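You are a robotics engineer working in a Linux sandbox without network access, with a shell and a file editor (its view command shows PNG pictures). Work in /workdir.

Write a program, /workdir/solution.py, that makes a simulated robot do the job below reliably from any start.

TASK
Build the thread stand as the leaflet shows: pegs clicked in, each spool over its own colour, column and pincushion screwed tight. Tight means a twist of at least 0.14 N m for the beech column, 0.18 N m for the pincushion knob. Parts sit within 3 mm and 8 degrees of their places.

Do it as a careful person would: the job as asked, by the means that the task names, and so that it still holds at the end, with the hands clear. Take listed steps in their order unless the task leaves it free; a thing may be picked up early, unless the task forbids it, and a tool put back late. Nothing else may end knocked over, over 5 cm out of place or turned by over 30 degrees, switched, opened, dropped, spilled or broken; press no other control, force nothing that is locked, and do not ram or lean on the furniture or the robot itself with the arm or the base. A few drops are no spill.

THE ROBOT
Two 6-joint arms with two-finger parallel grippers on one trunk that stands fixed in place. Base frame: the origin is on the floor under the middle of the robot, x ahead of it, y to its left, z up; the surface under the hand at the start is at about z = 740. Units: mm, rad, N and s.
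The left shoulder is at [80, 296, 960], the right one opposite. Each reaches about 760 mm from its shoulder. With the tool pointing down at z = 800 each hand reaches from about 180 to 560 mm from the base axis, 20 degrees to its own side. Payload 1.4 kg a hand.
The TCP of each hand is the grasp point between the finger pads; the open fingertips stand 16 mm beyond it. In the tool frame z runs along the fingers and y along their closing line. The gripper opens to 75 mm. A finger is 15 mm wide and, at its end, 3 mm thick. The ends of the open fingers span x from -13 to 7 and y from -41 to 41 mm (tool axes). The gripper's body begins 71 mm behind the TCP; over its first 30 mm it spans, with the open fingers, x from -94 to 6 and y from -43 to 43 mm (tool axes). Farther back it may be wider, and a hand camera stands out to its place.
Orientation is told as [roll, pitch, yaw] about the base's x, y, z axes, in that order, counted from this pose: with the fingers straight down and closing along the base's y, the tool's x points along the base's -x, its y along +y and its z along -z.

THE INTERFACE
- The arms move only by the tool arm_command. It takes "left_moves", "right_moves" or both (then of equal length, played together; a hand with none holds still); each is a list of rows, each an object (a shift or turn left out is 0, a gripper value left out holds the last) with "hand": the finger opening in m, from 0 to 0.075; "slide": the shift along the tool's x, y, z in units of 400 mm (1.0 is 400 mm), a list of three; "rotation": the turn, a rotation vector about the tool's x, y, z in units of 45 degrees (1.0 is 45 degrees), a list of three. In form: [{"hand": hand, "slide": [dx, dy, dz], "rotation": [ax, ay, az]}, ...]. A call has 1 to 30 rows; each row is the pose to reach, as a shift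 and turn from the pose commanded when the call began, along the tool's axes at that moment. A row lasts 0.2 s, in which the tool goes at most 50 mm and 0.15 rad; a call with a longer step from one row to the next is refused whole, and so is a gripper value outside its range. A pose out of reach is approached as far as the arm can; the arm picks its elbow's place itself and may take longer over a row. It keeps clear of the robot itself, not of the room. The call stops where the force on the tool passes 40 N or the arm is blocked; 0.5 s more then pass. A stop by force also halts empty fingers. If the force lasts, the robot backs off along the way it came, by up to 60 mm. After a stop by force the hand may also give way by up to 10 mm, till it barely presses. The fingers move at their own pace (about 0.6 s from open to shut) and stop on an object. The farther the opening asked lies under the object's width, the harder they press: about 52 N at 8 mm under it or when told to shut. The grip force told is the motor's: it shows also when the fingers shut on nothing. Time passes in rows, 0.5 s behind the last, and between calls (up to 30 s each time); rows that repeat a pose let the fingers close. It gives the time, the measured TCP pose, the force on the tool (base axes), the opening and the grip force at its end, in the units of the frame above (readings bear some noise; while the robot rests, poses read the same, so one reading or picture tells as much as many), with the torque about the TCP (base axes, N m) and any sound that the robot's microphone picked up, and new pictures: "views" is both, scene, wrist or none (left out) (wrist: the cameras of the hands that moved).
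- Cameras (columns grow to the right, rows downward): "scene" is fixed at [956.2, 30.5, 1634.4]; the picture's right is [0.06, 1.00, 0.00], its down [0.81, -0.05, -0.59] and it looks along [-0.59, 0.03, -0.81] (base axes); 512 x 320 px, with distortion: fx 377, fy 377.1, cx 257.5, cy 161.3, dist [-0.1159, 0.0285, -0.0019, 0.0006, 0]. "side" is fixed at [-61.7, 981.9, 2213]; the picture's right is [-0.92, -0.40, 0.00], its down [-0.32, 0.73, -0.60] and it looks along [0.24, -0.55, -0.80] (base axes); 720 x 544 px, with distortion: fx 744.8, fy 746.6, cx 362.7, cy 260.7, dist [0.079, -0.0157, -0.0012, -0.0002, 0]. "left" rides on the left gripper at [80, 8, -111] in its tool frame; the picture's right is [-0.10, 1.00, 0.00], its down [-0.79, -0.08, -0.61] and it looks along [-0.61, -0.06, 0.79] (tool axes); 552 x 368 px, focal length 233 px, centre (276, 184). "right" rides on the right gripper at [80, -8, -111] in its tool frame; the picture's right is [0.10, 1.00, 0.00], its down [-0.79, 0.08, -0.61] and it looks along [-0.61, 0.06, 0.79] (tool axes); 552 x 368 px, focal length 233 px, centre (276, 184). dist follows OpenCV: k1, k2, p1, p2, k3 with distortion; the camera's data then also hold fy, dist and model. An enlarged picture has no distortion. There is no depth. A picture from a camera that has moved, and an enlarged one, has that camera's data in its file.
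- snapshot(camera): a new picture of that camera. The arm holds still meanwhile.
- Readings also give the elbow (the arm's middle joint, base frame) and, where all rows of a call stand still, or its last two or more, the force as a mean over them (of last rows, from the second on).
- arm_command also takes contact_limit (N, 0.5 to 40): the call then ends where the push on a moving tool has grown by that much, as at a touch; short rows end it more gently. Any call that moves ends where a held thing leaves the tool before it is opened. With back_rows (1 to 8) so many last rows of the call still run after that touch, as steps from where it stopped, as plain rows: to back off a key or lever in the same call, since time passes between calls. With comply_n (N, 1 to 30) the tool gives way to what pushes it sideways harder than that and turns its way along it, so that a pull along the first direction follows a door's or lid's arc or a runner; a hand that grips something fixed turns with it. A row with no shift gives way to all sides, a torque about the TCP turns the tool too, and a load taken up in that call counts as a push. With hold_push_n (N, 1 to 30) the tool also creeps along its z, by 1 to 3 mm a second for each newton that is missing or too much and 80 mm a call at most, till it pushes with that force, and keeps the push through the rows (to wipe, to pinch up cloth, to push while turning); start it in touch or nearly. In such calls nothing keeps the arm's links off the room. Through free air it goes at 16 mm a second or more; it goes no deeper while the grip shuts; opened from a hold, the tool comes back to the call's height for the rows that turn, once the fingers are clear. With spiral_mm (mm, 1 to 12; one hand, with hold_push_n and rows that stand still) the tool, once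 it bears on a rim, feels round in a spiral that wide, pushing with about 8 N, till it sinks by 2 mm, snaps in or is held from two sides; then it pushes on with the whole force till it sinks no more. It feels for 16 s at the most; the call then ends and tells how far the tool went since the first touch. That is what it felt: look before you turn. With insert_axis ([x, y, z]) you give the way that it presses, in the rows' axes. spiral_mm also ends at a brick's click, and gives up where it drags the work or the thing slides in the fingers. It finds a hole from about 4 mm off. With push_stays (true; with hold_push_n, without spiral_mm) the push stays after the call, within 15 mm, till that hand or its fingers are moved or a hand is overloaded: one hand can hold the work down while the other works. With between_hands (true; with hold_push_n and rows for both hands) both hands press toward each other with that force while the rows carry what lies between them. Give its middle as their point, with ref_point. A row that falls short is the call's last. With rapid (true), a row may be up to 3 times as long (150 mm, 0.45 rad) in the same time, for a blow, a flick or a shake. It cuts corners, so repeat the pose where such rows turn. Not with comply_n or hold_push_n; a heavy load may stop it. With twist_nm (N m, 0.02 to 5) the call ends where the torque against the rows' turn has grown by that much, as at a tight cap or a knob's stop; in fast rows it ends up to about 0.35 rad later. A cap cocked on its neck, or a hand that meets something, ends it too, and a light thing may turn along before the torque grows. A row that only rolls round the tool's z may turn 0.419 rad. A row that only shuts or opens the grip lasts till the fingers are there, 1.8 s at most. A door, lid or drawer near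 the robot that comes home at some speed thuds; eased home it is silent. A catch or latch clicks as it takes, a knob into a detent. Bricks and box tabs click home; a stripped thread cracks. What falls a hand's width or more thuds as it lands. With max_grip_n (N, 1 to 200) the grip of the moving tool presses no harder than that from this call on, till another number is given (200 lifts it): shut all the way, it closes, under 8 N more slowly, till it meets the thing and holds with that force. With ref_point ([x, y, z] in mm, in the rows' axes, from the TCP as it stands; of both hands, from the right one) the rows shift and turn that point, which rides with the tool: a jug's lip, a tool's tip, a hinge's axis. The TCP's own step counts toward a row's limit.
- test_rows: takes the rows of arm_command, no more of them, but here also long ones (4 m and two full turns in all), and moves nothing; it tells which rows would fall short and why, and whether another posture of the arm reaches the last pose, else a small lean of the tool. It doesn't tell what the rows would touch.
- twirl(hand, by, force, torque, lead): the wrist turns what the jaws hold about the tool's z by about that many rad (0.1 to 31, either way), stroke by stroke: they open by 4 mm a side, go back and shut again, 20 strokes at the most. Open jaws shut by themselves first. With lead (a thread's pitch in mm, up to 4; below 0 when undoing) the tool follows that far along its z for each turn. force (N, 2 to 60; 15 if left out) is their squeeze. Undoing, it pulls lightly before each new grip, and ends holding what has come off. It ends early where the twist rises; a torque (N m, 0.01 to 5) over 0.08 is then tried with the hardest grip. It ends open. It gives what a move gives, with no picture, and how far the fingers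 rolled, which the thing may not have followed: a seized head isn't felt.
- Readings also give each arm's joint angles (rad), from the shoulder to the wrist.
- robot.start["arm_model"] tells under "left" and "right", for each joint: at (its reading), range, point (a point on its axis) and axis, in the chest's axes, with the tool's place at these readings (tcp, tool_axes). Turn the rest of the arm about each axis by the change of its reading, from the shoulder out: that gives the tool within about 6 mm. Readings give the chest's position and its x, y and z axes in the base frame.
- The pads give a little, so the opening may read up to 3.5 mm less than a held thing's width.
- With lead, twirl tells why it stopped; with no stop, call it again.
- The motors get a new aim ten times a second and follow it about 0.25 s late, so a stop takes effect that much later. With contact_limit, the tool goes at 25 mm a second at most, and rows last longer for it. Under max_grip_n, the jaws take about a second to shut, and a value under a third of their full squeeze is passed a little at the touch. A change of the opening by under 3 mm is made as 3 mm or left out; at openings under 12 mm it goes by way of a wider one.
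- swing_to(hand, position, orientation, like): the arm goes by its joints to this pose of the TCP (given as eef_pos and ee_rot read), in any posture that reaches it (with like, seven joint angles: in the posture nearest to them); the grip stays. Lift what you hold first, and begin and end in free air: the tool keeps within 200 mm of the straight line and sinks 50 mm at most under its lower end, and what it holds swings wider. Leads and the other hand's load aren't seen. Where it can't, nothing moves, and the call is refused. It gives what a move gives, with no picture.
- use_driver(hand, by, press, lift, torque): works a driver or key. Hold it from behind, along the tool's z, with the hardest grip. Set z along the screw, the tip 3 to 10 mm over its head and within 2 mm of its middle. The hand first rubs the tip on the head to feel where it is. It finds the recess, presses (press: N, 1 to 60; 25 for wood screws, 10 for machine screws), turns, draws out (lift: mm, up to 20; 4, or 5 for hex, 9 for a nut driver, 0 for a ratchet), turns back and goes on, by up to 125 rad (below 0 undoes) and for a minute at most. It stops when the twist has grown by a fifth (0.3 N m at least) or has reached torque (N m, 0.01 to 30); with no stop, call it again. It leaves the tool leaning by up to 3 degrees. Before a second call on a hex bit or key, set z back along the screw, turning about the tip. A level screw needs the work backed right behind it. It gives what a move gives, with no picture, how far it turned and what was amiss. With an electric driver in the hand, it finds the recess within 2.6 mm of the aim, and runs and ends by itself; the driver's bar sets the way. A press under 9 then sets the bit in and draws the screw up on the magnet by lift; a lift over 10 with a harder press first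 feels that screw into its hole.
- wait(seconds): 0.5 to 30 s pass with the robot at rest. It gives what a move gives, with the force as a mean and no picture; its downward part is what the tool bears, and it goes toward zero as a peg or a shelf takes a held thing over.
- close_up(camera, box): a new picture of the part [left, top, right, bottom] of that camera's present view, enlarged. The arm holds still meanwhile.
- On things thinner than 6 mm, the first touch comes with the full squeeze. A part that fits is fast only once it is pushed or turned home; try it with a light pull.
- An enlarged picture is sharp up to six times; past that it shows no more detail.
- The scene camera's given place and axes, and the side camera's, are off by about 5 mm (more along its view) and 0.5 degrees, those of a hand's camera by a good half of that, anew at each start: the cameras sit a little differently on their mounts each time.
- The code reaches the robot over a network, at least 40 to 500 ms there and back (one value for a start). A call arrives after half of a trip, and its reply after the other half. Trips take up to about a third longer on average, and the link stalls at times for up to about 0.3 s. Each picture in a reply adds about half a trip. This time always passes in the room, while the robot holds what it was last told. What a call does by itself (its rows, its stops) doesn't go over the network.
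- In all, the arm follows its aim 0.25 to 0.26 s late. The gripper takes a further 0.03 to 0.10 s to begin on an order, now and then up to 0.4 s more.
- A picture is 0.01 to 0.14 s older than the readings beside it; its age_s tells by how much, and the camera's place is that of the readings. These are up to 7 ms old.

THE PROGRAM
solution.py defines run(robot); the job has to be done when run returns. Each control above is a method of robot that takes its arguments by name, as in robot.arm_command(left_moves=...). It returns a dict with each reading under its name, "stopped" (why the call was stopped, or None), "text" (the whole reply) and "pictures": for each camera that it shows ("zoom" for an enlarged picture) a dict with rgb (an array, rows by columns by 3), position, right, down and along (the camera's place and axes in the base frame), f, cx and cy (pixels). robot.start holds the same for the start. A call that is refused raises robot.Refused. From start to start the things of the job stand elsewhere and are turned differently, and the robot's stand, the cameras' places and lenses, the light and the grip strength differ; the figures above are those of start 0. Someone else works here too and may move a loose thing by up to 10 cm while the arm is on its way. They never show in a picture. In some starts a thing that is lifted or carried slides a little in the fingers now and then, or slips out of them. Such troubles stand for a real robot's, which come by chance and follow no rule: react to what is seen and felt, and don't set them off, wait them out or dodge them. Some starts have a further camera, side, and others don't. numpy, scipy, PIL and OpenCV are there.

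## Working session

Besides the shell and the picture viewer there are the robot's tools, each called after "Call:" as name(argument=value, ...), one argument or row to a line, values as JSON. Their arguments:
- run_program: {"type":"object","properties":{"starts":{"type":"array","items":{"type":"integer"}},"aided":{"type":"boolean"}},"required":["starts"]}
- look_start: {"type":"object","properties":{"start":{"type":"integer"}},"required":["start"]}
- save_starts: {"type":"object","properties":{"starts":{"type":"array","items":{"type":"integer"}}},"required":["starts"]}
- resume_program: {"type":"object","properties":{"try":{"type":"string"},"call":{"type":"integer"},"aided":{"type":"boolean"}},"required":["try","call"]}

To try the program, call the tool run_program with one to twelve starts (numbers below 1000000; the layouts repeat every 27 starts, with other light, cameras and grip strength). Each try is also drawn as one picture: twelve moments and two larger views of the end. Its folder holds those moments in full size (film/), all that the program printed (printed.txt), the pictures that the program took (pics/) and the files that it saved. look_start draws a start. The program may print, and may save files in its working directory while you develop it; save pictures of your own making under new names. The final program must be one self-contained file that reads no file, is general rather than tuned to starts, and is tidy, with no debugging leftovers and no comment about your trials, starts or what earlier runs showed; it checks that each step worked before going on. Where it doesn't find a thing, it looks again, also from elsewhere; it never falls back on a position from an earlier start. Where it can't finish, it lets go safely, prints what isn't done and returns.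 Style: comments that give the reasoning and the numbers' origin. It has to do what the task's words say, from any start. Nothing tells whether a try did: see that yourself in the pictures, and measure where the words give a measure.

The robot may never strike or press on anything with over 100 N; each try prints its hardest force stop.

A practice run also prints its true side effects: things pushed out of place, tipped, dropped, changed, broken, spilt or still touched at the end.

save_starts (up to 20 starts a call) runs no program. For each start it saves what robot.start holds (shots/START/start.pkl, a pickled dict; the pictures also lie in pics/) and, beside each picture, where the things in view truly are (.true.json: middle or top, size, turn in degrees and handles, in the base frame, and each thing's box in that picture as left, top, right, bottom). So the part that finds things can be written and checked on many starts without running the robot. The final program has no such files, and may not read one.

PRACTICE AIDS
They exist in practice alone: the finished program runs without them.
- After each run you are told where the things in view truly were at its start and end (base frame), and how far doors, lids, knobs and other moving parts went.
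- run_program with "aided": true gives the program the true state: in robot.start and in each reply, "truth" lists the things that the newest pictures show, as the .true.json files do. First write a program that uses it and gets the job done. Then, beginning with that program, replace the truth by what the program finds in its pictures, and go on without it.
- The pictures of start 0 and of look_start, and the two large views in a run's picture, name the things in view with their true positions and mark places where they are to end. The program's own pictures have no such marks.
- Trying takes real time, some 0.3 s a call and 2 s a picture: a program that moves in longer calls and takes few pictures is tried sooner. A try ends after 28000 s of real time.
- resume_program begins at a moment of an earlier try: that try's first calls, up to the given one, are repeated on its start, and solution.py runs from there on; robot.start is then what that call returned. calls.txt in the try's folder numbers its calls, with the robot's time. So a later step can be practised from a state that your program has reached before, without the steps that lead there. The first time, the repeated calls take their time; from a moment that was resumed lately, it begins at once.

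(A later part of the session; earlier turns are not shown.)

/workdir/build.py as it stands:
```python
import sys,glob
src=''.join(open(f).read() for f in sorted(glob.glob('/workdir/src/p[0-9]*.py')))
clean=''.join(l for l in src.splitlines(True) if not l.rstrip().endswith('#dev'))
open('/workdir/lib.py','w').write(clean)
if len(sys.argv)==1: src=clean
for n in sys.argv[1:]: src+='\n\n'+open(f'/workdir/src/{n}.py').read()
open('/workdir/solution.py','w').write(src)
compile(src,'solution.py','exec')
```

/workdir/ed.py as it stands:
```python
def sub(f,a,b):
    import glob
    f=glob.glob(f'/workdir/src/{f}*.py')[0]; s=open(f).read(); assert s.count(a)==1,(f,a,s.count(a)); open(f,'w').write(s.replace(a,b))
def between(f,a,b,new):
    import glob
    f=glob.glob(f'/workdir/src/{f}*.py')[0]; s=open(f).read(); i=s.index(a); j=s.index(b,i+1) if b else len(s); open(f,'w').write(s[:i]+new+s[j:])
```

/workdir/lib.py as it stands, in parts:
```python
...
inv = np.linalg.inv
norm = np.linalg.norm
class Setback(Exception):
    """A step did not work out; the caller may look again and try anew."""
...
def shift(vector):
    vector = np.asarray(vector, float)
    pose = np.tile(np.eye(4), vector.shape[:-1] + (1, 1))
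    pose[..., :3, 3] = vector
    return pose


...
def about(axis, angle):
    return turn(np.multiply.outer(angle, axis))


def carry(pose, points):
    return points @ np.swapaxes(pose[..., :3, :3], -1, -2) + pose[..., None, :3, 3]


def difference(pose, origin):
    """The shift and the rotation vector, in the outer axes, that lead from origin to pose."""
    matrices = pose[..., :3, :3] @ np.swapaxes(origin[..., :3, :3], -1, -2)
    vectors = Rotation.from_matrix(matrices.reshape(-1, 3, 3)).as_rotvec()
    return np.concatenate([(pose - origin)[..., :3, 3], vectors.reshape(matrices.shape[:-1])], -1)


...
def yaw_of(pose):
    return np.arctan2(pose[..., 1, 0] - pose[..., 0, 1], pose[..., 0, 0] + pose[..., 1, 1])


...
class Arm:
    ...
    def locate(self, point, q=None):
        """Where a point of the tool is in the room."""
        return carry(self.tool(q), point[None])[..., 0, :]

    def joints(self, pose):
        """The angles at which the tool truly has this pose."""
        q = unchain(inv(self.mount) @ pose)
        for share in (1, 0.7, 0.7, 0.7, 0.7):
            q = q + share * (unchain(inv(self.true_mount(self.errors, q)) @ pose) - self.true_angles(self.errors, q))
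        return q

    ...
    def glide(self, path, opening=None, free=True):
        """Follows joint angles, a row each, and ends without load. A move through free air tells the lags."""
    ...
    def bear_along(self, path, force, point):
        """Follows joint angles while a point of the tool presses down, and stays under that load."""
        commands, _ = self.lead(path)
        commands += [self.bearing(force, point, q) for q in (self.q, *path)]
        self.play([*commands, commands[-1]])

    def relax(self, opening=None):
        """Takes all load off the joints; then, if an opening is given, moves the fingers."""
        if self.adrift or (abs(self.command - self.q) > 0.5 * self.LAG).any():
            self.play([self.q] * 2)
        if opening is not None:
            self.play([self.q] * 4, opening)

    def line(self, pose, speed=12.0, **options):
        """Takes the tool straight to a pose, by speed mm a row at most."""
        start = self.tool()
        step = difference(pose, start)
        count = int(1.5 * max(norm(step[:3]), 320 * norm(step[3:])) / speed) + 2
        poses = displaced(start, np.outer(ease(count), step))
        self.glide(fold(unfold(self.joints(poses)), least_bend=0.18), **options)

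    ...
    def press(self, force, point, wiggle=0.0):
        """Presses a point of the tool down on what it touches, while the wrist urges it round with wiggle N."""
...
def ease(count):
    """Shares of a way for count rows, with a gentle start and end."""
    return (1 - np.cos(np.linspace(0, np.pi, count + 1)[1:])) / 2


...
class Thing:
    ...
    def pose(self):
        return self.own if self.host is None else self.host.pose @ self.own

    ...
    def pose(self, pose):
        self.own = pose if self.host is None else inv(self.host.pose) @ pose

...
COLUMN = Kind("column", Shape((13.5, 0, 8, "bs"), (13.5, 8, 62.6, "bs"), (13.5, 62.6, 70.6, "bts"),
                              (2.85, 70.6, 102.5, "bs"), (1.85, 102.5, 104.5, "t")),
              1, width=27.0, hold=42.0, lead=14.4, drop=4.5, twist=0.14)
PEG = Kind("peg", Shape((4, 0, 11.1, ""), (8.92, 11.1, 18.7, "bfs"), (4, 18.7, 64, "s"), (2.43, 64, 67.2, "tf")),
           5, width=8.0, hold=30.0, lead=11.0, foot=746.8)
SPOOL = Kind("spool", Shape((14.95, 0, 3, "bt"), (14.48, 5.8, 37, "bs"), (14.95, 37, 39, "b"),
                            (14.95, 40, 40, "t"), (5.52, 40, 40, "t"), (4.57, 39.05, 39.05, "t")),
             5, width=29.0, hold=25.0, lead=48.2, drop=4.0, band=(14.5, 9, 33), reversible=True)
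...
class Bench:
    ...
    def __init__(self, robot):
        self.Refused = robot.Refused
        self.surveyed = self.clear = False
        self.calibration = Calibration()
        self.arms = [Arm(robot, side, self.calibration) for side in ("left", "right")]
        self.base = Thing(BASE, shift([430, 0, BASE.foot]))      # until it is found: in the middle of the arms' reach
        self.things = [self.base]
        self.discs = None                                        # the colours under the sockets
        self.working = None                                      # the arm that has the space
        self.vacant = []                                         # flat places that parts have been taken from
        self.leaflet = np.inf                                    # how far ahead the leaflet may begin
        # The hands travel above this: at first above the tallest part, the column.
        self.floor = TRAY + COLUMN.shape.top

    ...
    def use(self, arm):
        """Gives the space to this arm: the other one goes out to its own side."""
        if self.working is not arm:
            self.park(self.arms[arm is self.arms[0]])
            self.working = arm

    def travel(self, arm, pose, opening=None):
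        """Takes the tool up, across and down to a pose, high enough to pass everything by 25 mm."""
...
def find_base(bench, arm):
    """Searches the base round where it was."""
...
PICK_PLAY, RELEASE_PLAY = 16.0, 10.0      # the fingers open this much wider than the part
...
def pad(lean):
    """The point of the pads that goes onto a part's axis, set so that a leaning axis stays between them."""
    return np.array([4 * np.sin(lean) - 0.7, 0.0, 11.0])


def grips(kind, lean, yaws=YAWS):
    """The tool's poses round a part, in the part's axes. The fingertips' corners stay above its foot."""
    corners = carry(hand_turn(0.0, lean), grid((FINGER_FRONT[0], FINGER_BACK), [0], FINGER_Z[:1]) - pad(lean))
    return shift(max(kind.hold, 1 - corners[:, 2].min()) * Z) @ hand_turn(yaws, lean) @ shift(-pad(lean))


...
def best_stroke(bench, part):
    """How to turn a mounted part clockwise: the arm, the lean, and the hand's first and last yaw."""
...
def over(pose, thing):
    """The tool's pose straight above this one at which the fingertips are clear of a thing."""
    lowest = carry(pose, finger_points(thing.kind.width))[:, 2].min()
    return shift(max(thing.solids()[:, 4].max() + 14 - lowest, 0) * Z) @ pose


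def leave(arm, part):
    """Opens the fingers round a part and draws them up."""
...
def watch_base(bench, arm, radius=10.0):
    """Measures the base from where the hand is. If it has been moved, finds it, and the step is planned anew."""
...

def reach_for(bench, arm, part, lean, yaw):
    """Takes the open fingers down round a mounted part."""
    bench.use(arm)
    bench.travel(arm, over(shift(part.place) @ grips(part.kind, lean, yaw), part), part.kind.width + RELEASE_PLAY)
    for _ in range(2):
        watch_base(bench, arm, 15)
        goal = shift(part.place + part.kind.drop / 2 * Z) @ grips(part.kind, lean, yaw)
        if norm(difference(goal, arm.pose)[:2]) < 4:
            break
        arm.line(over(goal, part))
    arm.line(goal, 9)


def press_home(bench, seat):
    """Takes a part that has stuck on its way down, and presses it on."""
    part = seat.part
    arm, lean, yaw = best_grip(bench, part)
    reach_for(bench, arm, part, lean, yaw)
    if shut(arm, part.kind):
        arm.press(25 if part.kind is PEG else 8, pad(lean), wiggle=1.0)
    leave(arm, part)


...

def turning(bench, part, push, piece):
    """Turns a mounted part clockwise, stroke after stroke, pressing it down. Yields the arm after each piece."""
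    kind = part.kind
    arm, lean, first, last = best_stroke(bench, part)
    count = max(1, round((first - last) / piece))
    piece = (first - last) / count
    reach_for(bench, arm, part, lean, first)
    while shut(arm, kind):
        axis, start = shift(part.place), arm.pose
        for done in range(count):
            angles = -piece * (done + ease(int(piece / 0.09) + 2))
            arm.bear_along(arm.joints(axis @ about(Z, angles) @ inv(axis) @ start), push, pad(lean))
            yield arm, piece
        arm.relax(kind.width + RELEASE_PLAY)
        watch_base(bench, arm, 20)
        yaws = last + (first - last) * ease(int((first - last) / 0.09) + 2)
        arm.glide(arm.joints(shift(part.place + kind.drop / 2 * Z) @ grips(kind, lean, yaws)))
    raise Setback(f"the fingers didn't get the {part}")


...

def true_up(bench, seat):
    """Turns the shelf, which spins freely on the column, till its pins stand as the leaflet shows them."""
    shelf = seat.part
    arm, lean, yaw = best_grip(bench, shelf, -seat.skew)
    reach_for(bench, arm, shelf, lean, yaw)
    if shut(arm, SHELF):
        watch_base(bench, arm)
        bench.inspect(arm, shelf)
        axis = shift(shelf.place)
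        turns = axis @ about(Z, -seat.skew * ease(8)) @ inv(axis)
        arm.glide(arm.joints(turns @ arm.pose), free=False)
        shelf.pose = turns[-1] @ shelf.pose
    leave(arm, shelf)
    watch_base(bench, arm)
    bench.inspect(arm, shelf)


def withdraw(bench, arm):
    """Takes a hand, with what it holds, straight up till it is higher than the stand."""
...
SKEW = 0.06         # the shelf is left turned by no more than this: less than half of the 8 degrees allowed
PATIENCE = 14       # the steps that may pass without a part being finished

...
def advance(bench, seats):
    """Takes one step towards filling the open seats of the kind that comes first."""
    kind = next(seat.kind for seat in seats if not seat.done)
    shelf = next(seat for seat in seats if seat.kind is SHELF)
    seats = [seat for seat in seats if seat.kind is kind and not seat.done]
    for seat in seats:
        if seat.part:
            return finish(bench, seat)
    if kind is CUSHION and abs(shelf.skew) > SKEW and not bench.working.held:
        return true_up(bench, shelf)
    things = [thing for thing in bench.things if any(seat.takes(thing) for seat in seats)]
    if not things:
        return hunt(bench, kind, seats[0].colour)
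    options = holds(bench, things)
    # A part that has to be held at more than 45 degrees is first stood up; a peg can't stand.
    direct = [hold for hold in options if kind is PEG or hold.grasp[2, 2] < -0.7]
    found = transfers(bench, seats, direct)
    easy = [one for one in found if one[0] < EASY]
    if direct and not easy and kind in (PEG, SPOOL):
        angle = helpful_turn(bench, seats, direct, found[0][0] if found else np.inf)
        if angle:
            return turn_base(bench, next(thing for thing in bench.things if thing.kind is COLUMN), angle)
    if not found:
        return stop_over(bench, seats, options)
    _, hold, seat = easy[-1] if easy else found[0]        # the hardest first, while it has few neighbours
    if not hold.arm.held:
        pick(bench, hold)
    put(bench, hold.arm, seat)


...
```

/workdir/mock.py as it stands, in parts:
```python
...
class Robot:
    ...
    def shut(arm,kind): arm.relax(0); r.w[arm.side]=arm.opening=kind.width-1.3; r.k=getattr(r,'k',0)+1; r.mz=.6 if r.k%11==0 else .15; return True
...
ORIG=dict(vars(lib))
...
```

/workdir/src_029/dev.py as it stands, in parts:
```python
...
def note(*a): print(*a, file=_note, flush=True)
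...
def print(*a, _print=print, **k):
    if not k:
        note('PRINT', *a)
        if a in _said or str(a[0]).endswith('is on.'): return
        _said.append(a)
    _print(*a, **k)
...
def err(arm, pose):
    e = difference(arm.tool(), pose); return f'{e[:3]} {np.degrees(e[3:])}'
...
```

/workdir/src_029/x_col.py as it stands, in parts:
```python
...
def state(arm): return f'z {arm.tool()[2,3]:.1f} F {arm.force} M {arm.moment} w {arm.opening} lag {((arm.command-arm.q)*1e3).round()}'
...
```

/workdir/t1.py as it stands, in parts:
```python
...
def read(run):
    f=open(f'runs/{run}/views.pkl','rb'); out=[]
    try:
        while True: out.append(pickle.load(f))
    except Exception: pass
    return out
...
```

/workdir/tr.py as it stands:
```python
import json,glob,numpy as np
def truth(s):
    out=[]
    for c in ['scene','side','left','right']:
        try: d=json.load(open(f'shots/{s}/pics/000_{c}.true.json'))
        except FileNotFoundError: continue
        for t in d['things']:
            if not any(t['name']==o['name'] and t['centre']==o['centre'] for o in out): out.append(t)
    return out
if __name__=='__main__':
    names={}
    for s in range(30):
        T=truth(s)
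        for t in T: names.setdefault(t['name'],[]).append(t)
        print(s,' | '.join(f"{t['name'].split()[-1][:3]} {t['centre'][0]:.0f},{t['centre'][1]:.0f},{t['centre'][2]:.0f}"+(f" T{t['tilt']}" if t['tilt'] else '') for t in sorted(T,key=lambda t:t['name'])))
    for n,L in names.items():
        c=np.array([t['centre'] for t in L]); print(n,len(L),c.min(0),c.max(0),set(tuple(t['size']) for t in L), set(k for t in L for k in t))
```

```bash
cd /workdir && cat > e.py <<'E'
from ed import *
between('p8','def reach_for','def press_home','''def reach_for(bench, arm, part, lean, yaw):
    """Takes the open fingers down round a mounted part."""
    bench.use(arm)
    bench.travel(arm, over(shift(part.place) @ grips(part.kind, lean, yaw), part), part.kind.width + RELEASE_PLAY)
    for attempt in range(6):
        watch_base(bench, arm, 15)
        goal = shift(part.place + part.kind.drop / 2 * Z) @ grips(part.kind, lean, yaw)
        step = difference(goal, arm.pose)
        if norm(step[:2]) > 4 and attempt % 2 == 0:
            arm.line(shift(-step[2] * Z) @ goal)
            continue
        arm.line(goal, 9, free=False)
        note("   reached", err(arm, goal))  #dev
        if arm.locate(pad(lean))[2] < carry(goal, pad(lean)[None])[0, 2] + 10:
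            return
        arm.line(shift(14 * Z) @ arm.pose, 6, free=False)         # a fingertip has landed on the part
    raise Setback(f"the fingers don't get down round the {part}")


''')
between('p8','def turning','def true_up','''def wind(arm, part, grip, since, until, push):
    """Turns a gripped part clockwise from one angle to another, counted from the tool's pose grip, pressing it down."""
    axis, angles = shift(part.place), since + (until - since) * ease(int((until - since) / 0.09) + 2)
    arm.bear_along(arm.joints(axis @ about(Z, -angles) @ inv(axis) @ grip), push, pad(0))
    note("   piece", err(arm, axis @ about(Z, -until) @ inv(axis) @ grip), state(arm))  #dev


def turning(bench, part):
    """Turns a mounted part clockwise, stroke after stroke. Yields the arm and the angle every half radian."""
    kind = part.kind
    arm, lean, first, last = best_stroke(bench, part)
    note("   strokes", arm.side, np.degrees([lean, first, last]))  #dev
    marks = np.linspace(0, first - last, max(1, round((first - last) / 0.5)) + 1)
    reach_for(bench, arm, part, lean, first)
    while shut(arm, kind):
        grip = arm.pose
        for since, until in zip(marks, marks[1:]):
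            wind(arm, part, grip, since, until, 7.0)
            yield arm, until - since
        arm.relax(kind.width + RELEASE_PLAY)
        watch_base(bench, arm, 20)
        yaws = last + (first - last) * ease(int((first - last) / 0.09) + 2)
        arm.glide(arm.joints(shift(part.place + kind.drop / 2 * Z) @ grips(kind, lean, yaws)))
    raise Setback(f"the fingers didn't get the {part}")


def screw(bench, seat):
    """Screws a part down till the twist is well past what counts as tight.

    The torque that is read holds about 0.15 N m of the joints' friction, and some noise. So it is counted from
    what it reads while the part runs freely, and what it shows beyond tight is added up from piece to piece.
    """
    part, turned, idle, surplus = seat.part, 0.0, [0.15] * 3, 0.0
    for arm, angle in turning(bench, part):
        turned += angle
        twist = arm.moment[2] - np.median(idle)
        surplus = max(surplus + twist / part.kind.twist - 1.15, 0)
        if surplus > 1.5 or turned > 60:             # the longer of the two threads has six turns
            break
        if not surplus:
            idle.append(arm.moment[2])
    note("   screwed", turned, twist, "crack" in arm.heard)  #dev
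    leave(arm, part)
    if turned > 60:
        raise Setback(f"the {part} doesn't get tight")
    print(f"The {part} is tight at {twist:.2f} N m after {turned / (2 * np.pi):.1f} turns.")


def turn_base(bench, column, angle):
    """Turns the base clockwise by its column, which only tightens that further; by one stroke at most.

    The fingers would slip on the column before the base slid under its whole weight. So the hand bears
    a part of that, and a larger one the next time if the base hasn't followed.
    """
    arm, lean, first, last = best_stroke(bench, column)
    angle, before = min(angle, first - last), bench.base.pose
    note("   stroke", arm.side, np.degrees([lean, first, last]))  #dev
    reach_for(bench, arm, column, lean, (first + last + angle) / 2)
    if not shut(arm, COLUMN):
        raise Setback("the fingers didn't get the column")
    wind(arm, column, arm.pose, 0, angle, -bench.heft)
    arm.press(3, pad(lean))
    note("   set down", state(arm))  #dev
    bench.base.slots = None
    leave(arm, column)
    withdraw(bench, arm)
    find_base(bench, arm)
    note("   turned", angle, yaw_of(inv(bench.base.pose) @ before), bench.heft)  #dev
    if yaw_of(inv(bench.base.pose) @ before) < angle / 2:
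        bench.heft += 2.5


''')
sub('p5','''        self.leaflet = np.inf  ''','''        self.heft = 5.0                                          # the upward pull with which the base is turned
        self.leaflet = np.inf  ''')
sub('p9','''    if direct and not easy and kind in (PEG, SPOOL):''','''    if direct and not easy and kind in (PEG, SPOOL) and bench.heft < PAYLOAD:''')
sub('p9','''PATIENCE = 14 ''','''PAYLOAD = 13.7      # a hand may bear 1.4 kg
PATIENCE = 14 ''')
E
python3 e.py && python3 build.py dev && cat mock.py | head -80
```

```text
import sys,pickle,time,os
os.environ['OMP_NUM_THREADS']=os.environ['OPENBLAS_NUM_THREADS']='1'
import lib
from lib import *
from tr import truth
np.set_printoptions(linewidth=200,suppress=True,precision=1)
V='-v' in sys.argv
class Robot:
    class Refused(Exception): pass
    def __init__(s,n):
        s.start=pickle.load(open(f'shots/{n}/start.pkl','rb')); s.t=0; s.n=0; s.w={'left':75,'right':75}; s.mz=.15; s.text=''; s.worst=99
    def bind(s,b):
        s.b=b; s.arms={a.side:a for a in b.arms}; s.q={a.side:a.reading.copy() for a in b.arms}; s.c={k:v.copy() for k,v in s.q.items()}
    def reply(s):
        r=dict(stopped=None,text=s.text,clock=s.t); s.n+=1
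        for k,a in s.arms.items():
            q=s.q[k]; P=a.mount@chain(q)
            r[k+'_joint angles']=[-a.sign*q[0],q[1],0,q[2],q[3],a.sign*q[4]+np.pi/2,a.sign*q[5]]
            r[k+'_eef_pos']=P[:3,3]; r[k+'_ee_rot']=Rotation.from_matrix((P@DOWN)[:3,:3]).as_euler('xyz'); r[k+'_width']=s.w[k]; r[k+'_force']=[0,0,0]; r[k+'_moment']=[0,0,s.mz]
        return r
    def swing_to(s,hand,**kw): s.c[hand]=s.q[hand].copy(); s.t+=1; return s.reply()
    def arm_command(s,**kw):
        k='left' if 'left_moves' in kw else 'right'; rows=kw[k+'_moves']; P0=chain(s.c[k]); a=s.arms[k]
        assert 1<=len(rows)<=30
        last=np.zeros(6)
        for r in rows:
            st=np.r_[np.array(r['slide'])*400,np.array(r['rotation'])*np.pi/4]
            d=difference(displaced(np.eye(4),st),displaced(np.eye(4),last)); last=st
            assert norm(d[:3])<50 and norm(d[3:])<.15,d
            c=s.c[k]=unchain(P0@displaced(np.eye(4),st)); s.q[k]=np.clip(s.q[k],c-Arm.LAG*.95,c+Arm.LAG*.95)
            if 'hand' in r: s.w[k]=r['hand']*1000
        s.t+=.2*len(rows)+.9
        return s.reply()
def go(n):
    r=Robot(n); B=Bench(r); r.bind(B); log=[]
    def survey(b):
        T=truth(n); cols=list(HUES); b.discs=list(HUES)
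        for t in T:
            if 'base' in t['name']: b.base.pose=shift([*t['centre'][:2],BASE.foot])@about(Z,np.radians(t['yaw']-90)); continue
            kind=[k for s,k in (('column',COLUMN),('peg',PEG),('shelf',SHELF),('cotton',SPOOL),('pink',BOBBIN)) if s in t['name']][0]
            if t['tilt']>5: pose=shift([*t['centre'][:2],t['foot_top_z'][0]])@about(Z,np.radians(t['yaw']))@kind.attitudes([np.radians(min(t['tilt'],180-t['tilt']))])[0]
            else: pose=shift([*t['centre'][:2],t['foot_top_z'][0]])@about(Z,np.radians(t['yaw']+90))
            b.things.append(Thing(kind,pose,cols.pop() if kind is SPOOL else None))
        S=np.mean([t.place for t in b.things if t.kind is SPOOL],0)
        b.things.append(Thing(CUSHION,max((shift([S[0]+x,S[1]+y,744]) for x in (-60,0,60) for y in (-90,-40,0)),key=lambda P:min(gap(P[None,:3,3]+5*Z,b.solids()),40))))
        b.leaflet=b.base.place[0]+190; b.floor=TRAY+30; b.surveyed=True
        log.append('n%d'%len(b.things))
    lib.survey=survey; lib.Bench=lambda robot:B
    B.spot=lambda *a:True; B.spot_base=lambda *a:True; B.gauge=lambda arm:None
    B.inspect=lambda arm,part,high=0:0.0
    def shut(arm,kind): arm.relax(0); r.w[arm.side]=arm.opening=kind.width-1.3; r.k=getattr(r,'k',0)+1; r.mz=.6 if r.k%11==0 else .15; return True
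    lib.shut=shut; lib.click_in=lambda *a:True
    def nohunt(*a): raise Setback('hunt')
    lib.hunt=nohunt
    def wrap(name,fmt):
        f=ORIG[name]
        def g(*a):
            out=f(*a); log.append(fmt(out,*a)); return out
        setattr(lib,name,g)
    wrap('pick',lambda o,b,h:'%s%s%d'%(h.thing.kind.name[:2],h.arm.side[0].upper(),round(np.degrees(h.lean))))
    wrap('turn_base',lambda o,b,c,a:'TURN%d'%np.degrees(a)); wrap('set_down',lambda o,*a:'REST')
    wrap('best_stroke',lambda o,*a:'[%s%d:%d]'%(o[0].side[0].upper(),round(np.degrees(o[1])),np.degrees(o[2]-o[3])))
    f=ORIG['rate_places']
    def put(b,arm,seat):
        log.append('(%.1f)'%f(b,arm,seat.kind,arm.held.own,seat.pose)[1].min()); ORIG['put'](b,arm,seat)
    lib.put=put
    lib.print=lambda s:log.append('<'+s+'>') if V or ' is on' not in s else None
    t0=time.time(); lib.run(r)
    print(n,'t=%d calls %d cpu %d'%(r.t,r.n,time.time()-t0),' '.join(log),flush=True)
ORIG=dict(vars(lib))
for n in sys.argv[1:]:
    if n!='-v': go(int(n))
```

```bash
cd /workdir && cat > e.py <<'E'
from ed import *
sub('p8',"@ inv(axis) @ grip), push, pad(0))","@ inv(axis) @ grip), push, (inv(grip) @ axis)[:3, 3])")
s=open('mock.py').read()
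s=s.replace("    lib.hunt=nohunt\n","""    lib.hunt=nohunt; lib.find_base=lambda *a:None
    def wind(arm,part,grip,a,b,push):
        ORIG['wind'](arm,part,grip,a,b,push)
        if push<0: B.base.pose=B.base.pose@about(Z,-b)
    lib.wind=wind
""").replace("' is on' not in s else","(' is on' not in s and 'is tight' not in s) else")
open('mock.py','w').write(s)
E
python3 e.py && python3 build.py dev && (python3 mock.py 2 6 11 13 14 16 > m1.txt 2>&1 & python3 mock.py 15 22 23 24 26 19 20 > m2.txt 2>&1; wait; cat m1.txt m2.txt)
```

```text
2 t=983 calls 313 cpu 21 n17 coL30 (0.5) [L30:100] peR40 (1.0) peL30 (0.7) peL20 (0.4) peL20 (0.3) peL10 (0.2) spL40 (1.0) spR40 (1.0) spR30 (0.6) spR20 (0.3) spR20 (0.2) shL30 (0.6) boL30 (2.5) boR30 (2.3) boR20 (1.9) piR30 (0.5) [R40:110] <The thread stand is built.>
6 t=1121 calls 368 cpu 23 n17 coL10 (0.1) [L10:171] peL-10 (0.4) peL10 (0.1) peL0 (0.1) peL0 (0.1) peL0 (0.0) spR20 (0.3) spR10 (0.1) spR10 (0.1) spR10 (0.1) spR0 (0.1) shL10 (0.1) boR10 (1.7) boR10 (1.7) boR0 (1.7) piR10 (0.1) [R10:171] <The thread stand is built.>
11 t=1162 calls 380 cpu 20 n17 coL30 (0.5) [L0:171] peL0 (0.1) peL0 (0.1) peL0 (0.1) peL0 (0.0) peL0 (0.0) spR40 (1.2) spL40 (1.0) spR20 (0.3) spL20 (0.2) spR20 (0.2) shL20 (0.3) boL30 (2.2) boR30 (2.3) boR30 (2.2) piR30 (0.5) [L0:171] <The thread stand is built.>
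13 t=1105 calls 363 cpu 23 n17 coL20 (0.2) [L0:171] peL0 (0.1) peL10 (0.1) peL10 (0.1) peL0 (0.0) peL0 (0.0) spR20 (0.2) spR20 (0.2) spR0 (0.2) spR10 (0.1) spR0 (0.1) shL10 (0.1) boR20 (1.9) boR10 (1.7) boR10 (1.7) piR10 (0.2) [R10:171] <The thread stand is built.>
14 t=1124 calls 370 cpu 23 n17 coL30 (0.5) [L0:171] peL0 (0.1) peL10 (0.1) peL10 (0.1) peL0 (0.0) peL0 (0.0) spR40 (1.7) spR30 (0.5) spR20 (0.4) spR20 (0.2) spL10 (0.1) shL10 (0.1) boL10 (1.7) boL20 (1.9) boR30 (2.6) piR30 (0.5) [L0:171] <The thread stand is built.>
16 t=1154 calls 376 cpu 22 n17 coL10 (0.1) [L0:171] peL0 (0.1) peL0 (0.0) peL0 (0.0) peL0 (0.0) peL0 (0.0) spR20 (0.4) spL30 (0.6) spR20 (0.3) spL20 (0.3) spL0 (0.0) shL10 (0.1) boL10 (1.7) boR30 (2.3) boR20 (1.9) piR30 (0.6) [L0:171] <The thread stand is built.>
15 t=1176 calls 379 cpu 21 n17 coL30 (0.5) [L10:171] peL-10 (0.4) peL10 (0.1) peL0 (0.1) peL0 (0.1) peL0 (0.0) spR30 (1.2) spL30 (0.5) spR20 (0.3) [L10:171] TURN51 spR40 (1.0) spR50 REST spR20 (0.2) shL20 (0.3) boR40 (2.6) boR30 (2.2) boR30 (2.2) piR30 (0.6) [L10:171] <The thread stand is built.>
22 t=1060 calls 343 cpu 21 n17 coL20 (0.4) [R20:140] peL30 (0.6) peR30 (0.6) peL30 (0.6) peL10 (0.2) peL10 (0.1) spR30 (0.6) spR20 (0.5) spR20 (0.3) spR10 (0.1) spR10 (0.1) shL30 (1.1) boR20 (2.1) boR20 (1.9) boR10 (1.8) piR20 (0.3) [R20:119] <The thread stand is built.>
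23 t=1149 calls 370 cpu 23 n17 coL10 (0.1) [L10:171] peL20 (0.3) peL10 (0.1) peL10 (0.1) peL0 (0.1) peL0 (0.0) spR10 (0.3) spL10 (0.1) spR10 (0.3) spR0 (0.2) spR0 (0.1) shL10 (0.2) boR20 (1.9) boR10 (1.9) boR10 (1.7) piL30 (0.5) [L10:171] <The thread stand is built.>
24 t=1121 calls 377 cpu 21 n17 coL20 (0.2) [L10:169] peL20 (0.5) peL20 (0.3) peL10 (0.3) peL0 (0.1) peL0 (0.1) spR30 (0.6) spR20 (0.6) spR20 (0.3) spR20 (0.3) spR10 (0.1) shL20 (0.3) boR20 (2.0) boR20 (1.9) boR10 (1.8) piR20 (0.2) [L20:150] <The thread stand is built.>
26 t=1137 calls 380 cpu 20 n17 coL30 (0.5) [L0:171] peL0 (0.1) peL0 (0.0) peL0 (0.0) peL0 (0.0) peL0 (0.0) spR20 (0.2) spR20 (0.2) spR10 (0.1) spR10 (0.1) spR0 (0.1) shL0 (0.1) boR20 (1.9) boR10 (1.8) boR40 (2.6) piR10 (0.2) [R10:171] <The thread stand is built.>
19 t=1120 calls 371 cpu 22 n17 coL10 (0.1) [L10:169] peL20 (0.4) peL20 (0.3) peL10 (0.1) peL0 (0.1) peL0 (0.0) spR10 (0.4) spR20 (0.2) spR0 (0.2) spR10 (0.1) spR0 (0.1) shL20 (0.3) boL20 (1.9) boR10 (1.8) boR10 (1.7) piR10 (0.1) [R10:171] <The thread stand is built.>
20 t=1103 calls 366 cpu 19 n17 coL20 (0.2) [L10:171] peL20 (0.3) peL20 (0.3) peL10 (0.1) peL0 (0.1) peL0 (0.0) spR30 (0.7) spR20 (0.8) spR20 (0.3) spR10 (0.2) spR10 (0.1) shL20 (0.3) boR30 (2.2) boR20 (1.9) boR40 (2.6) piR20 (0.2) [L20:150] <The thread stand is built.>
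```

```bash
cd /workdir && cp -r src src_030 && python3 -c "import ast;ast.parse(open('solution.py').read())"
```

```text
(no output)
```

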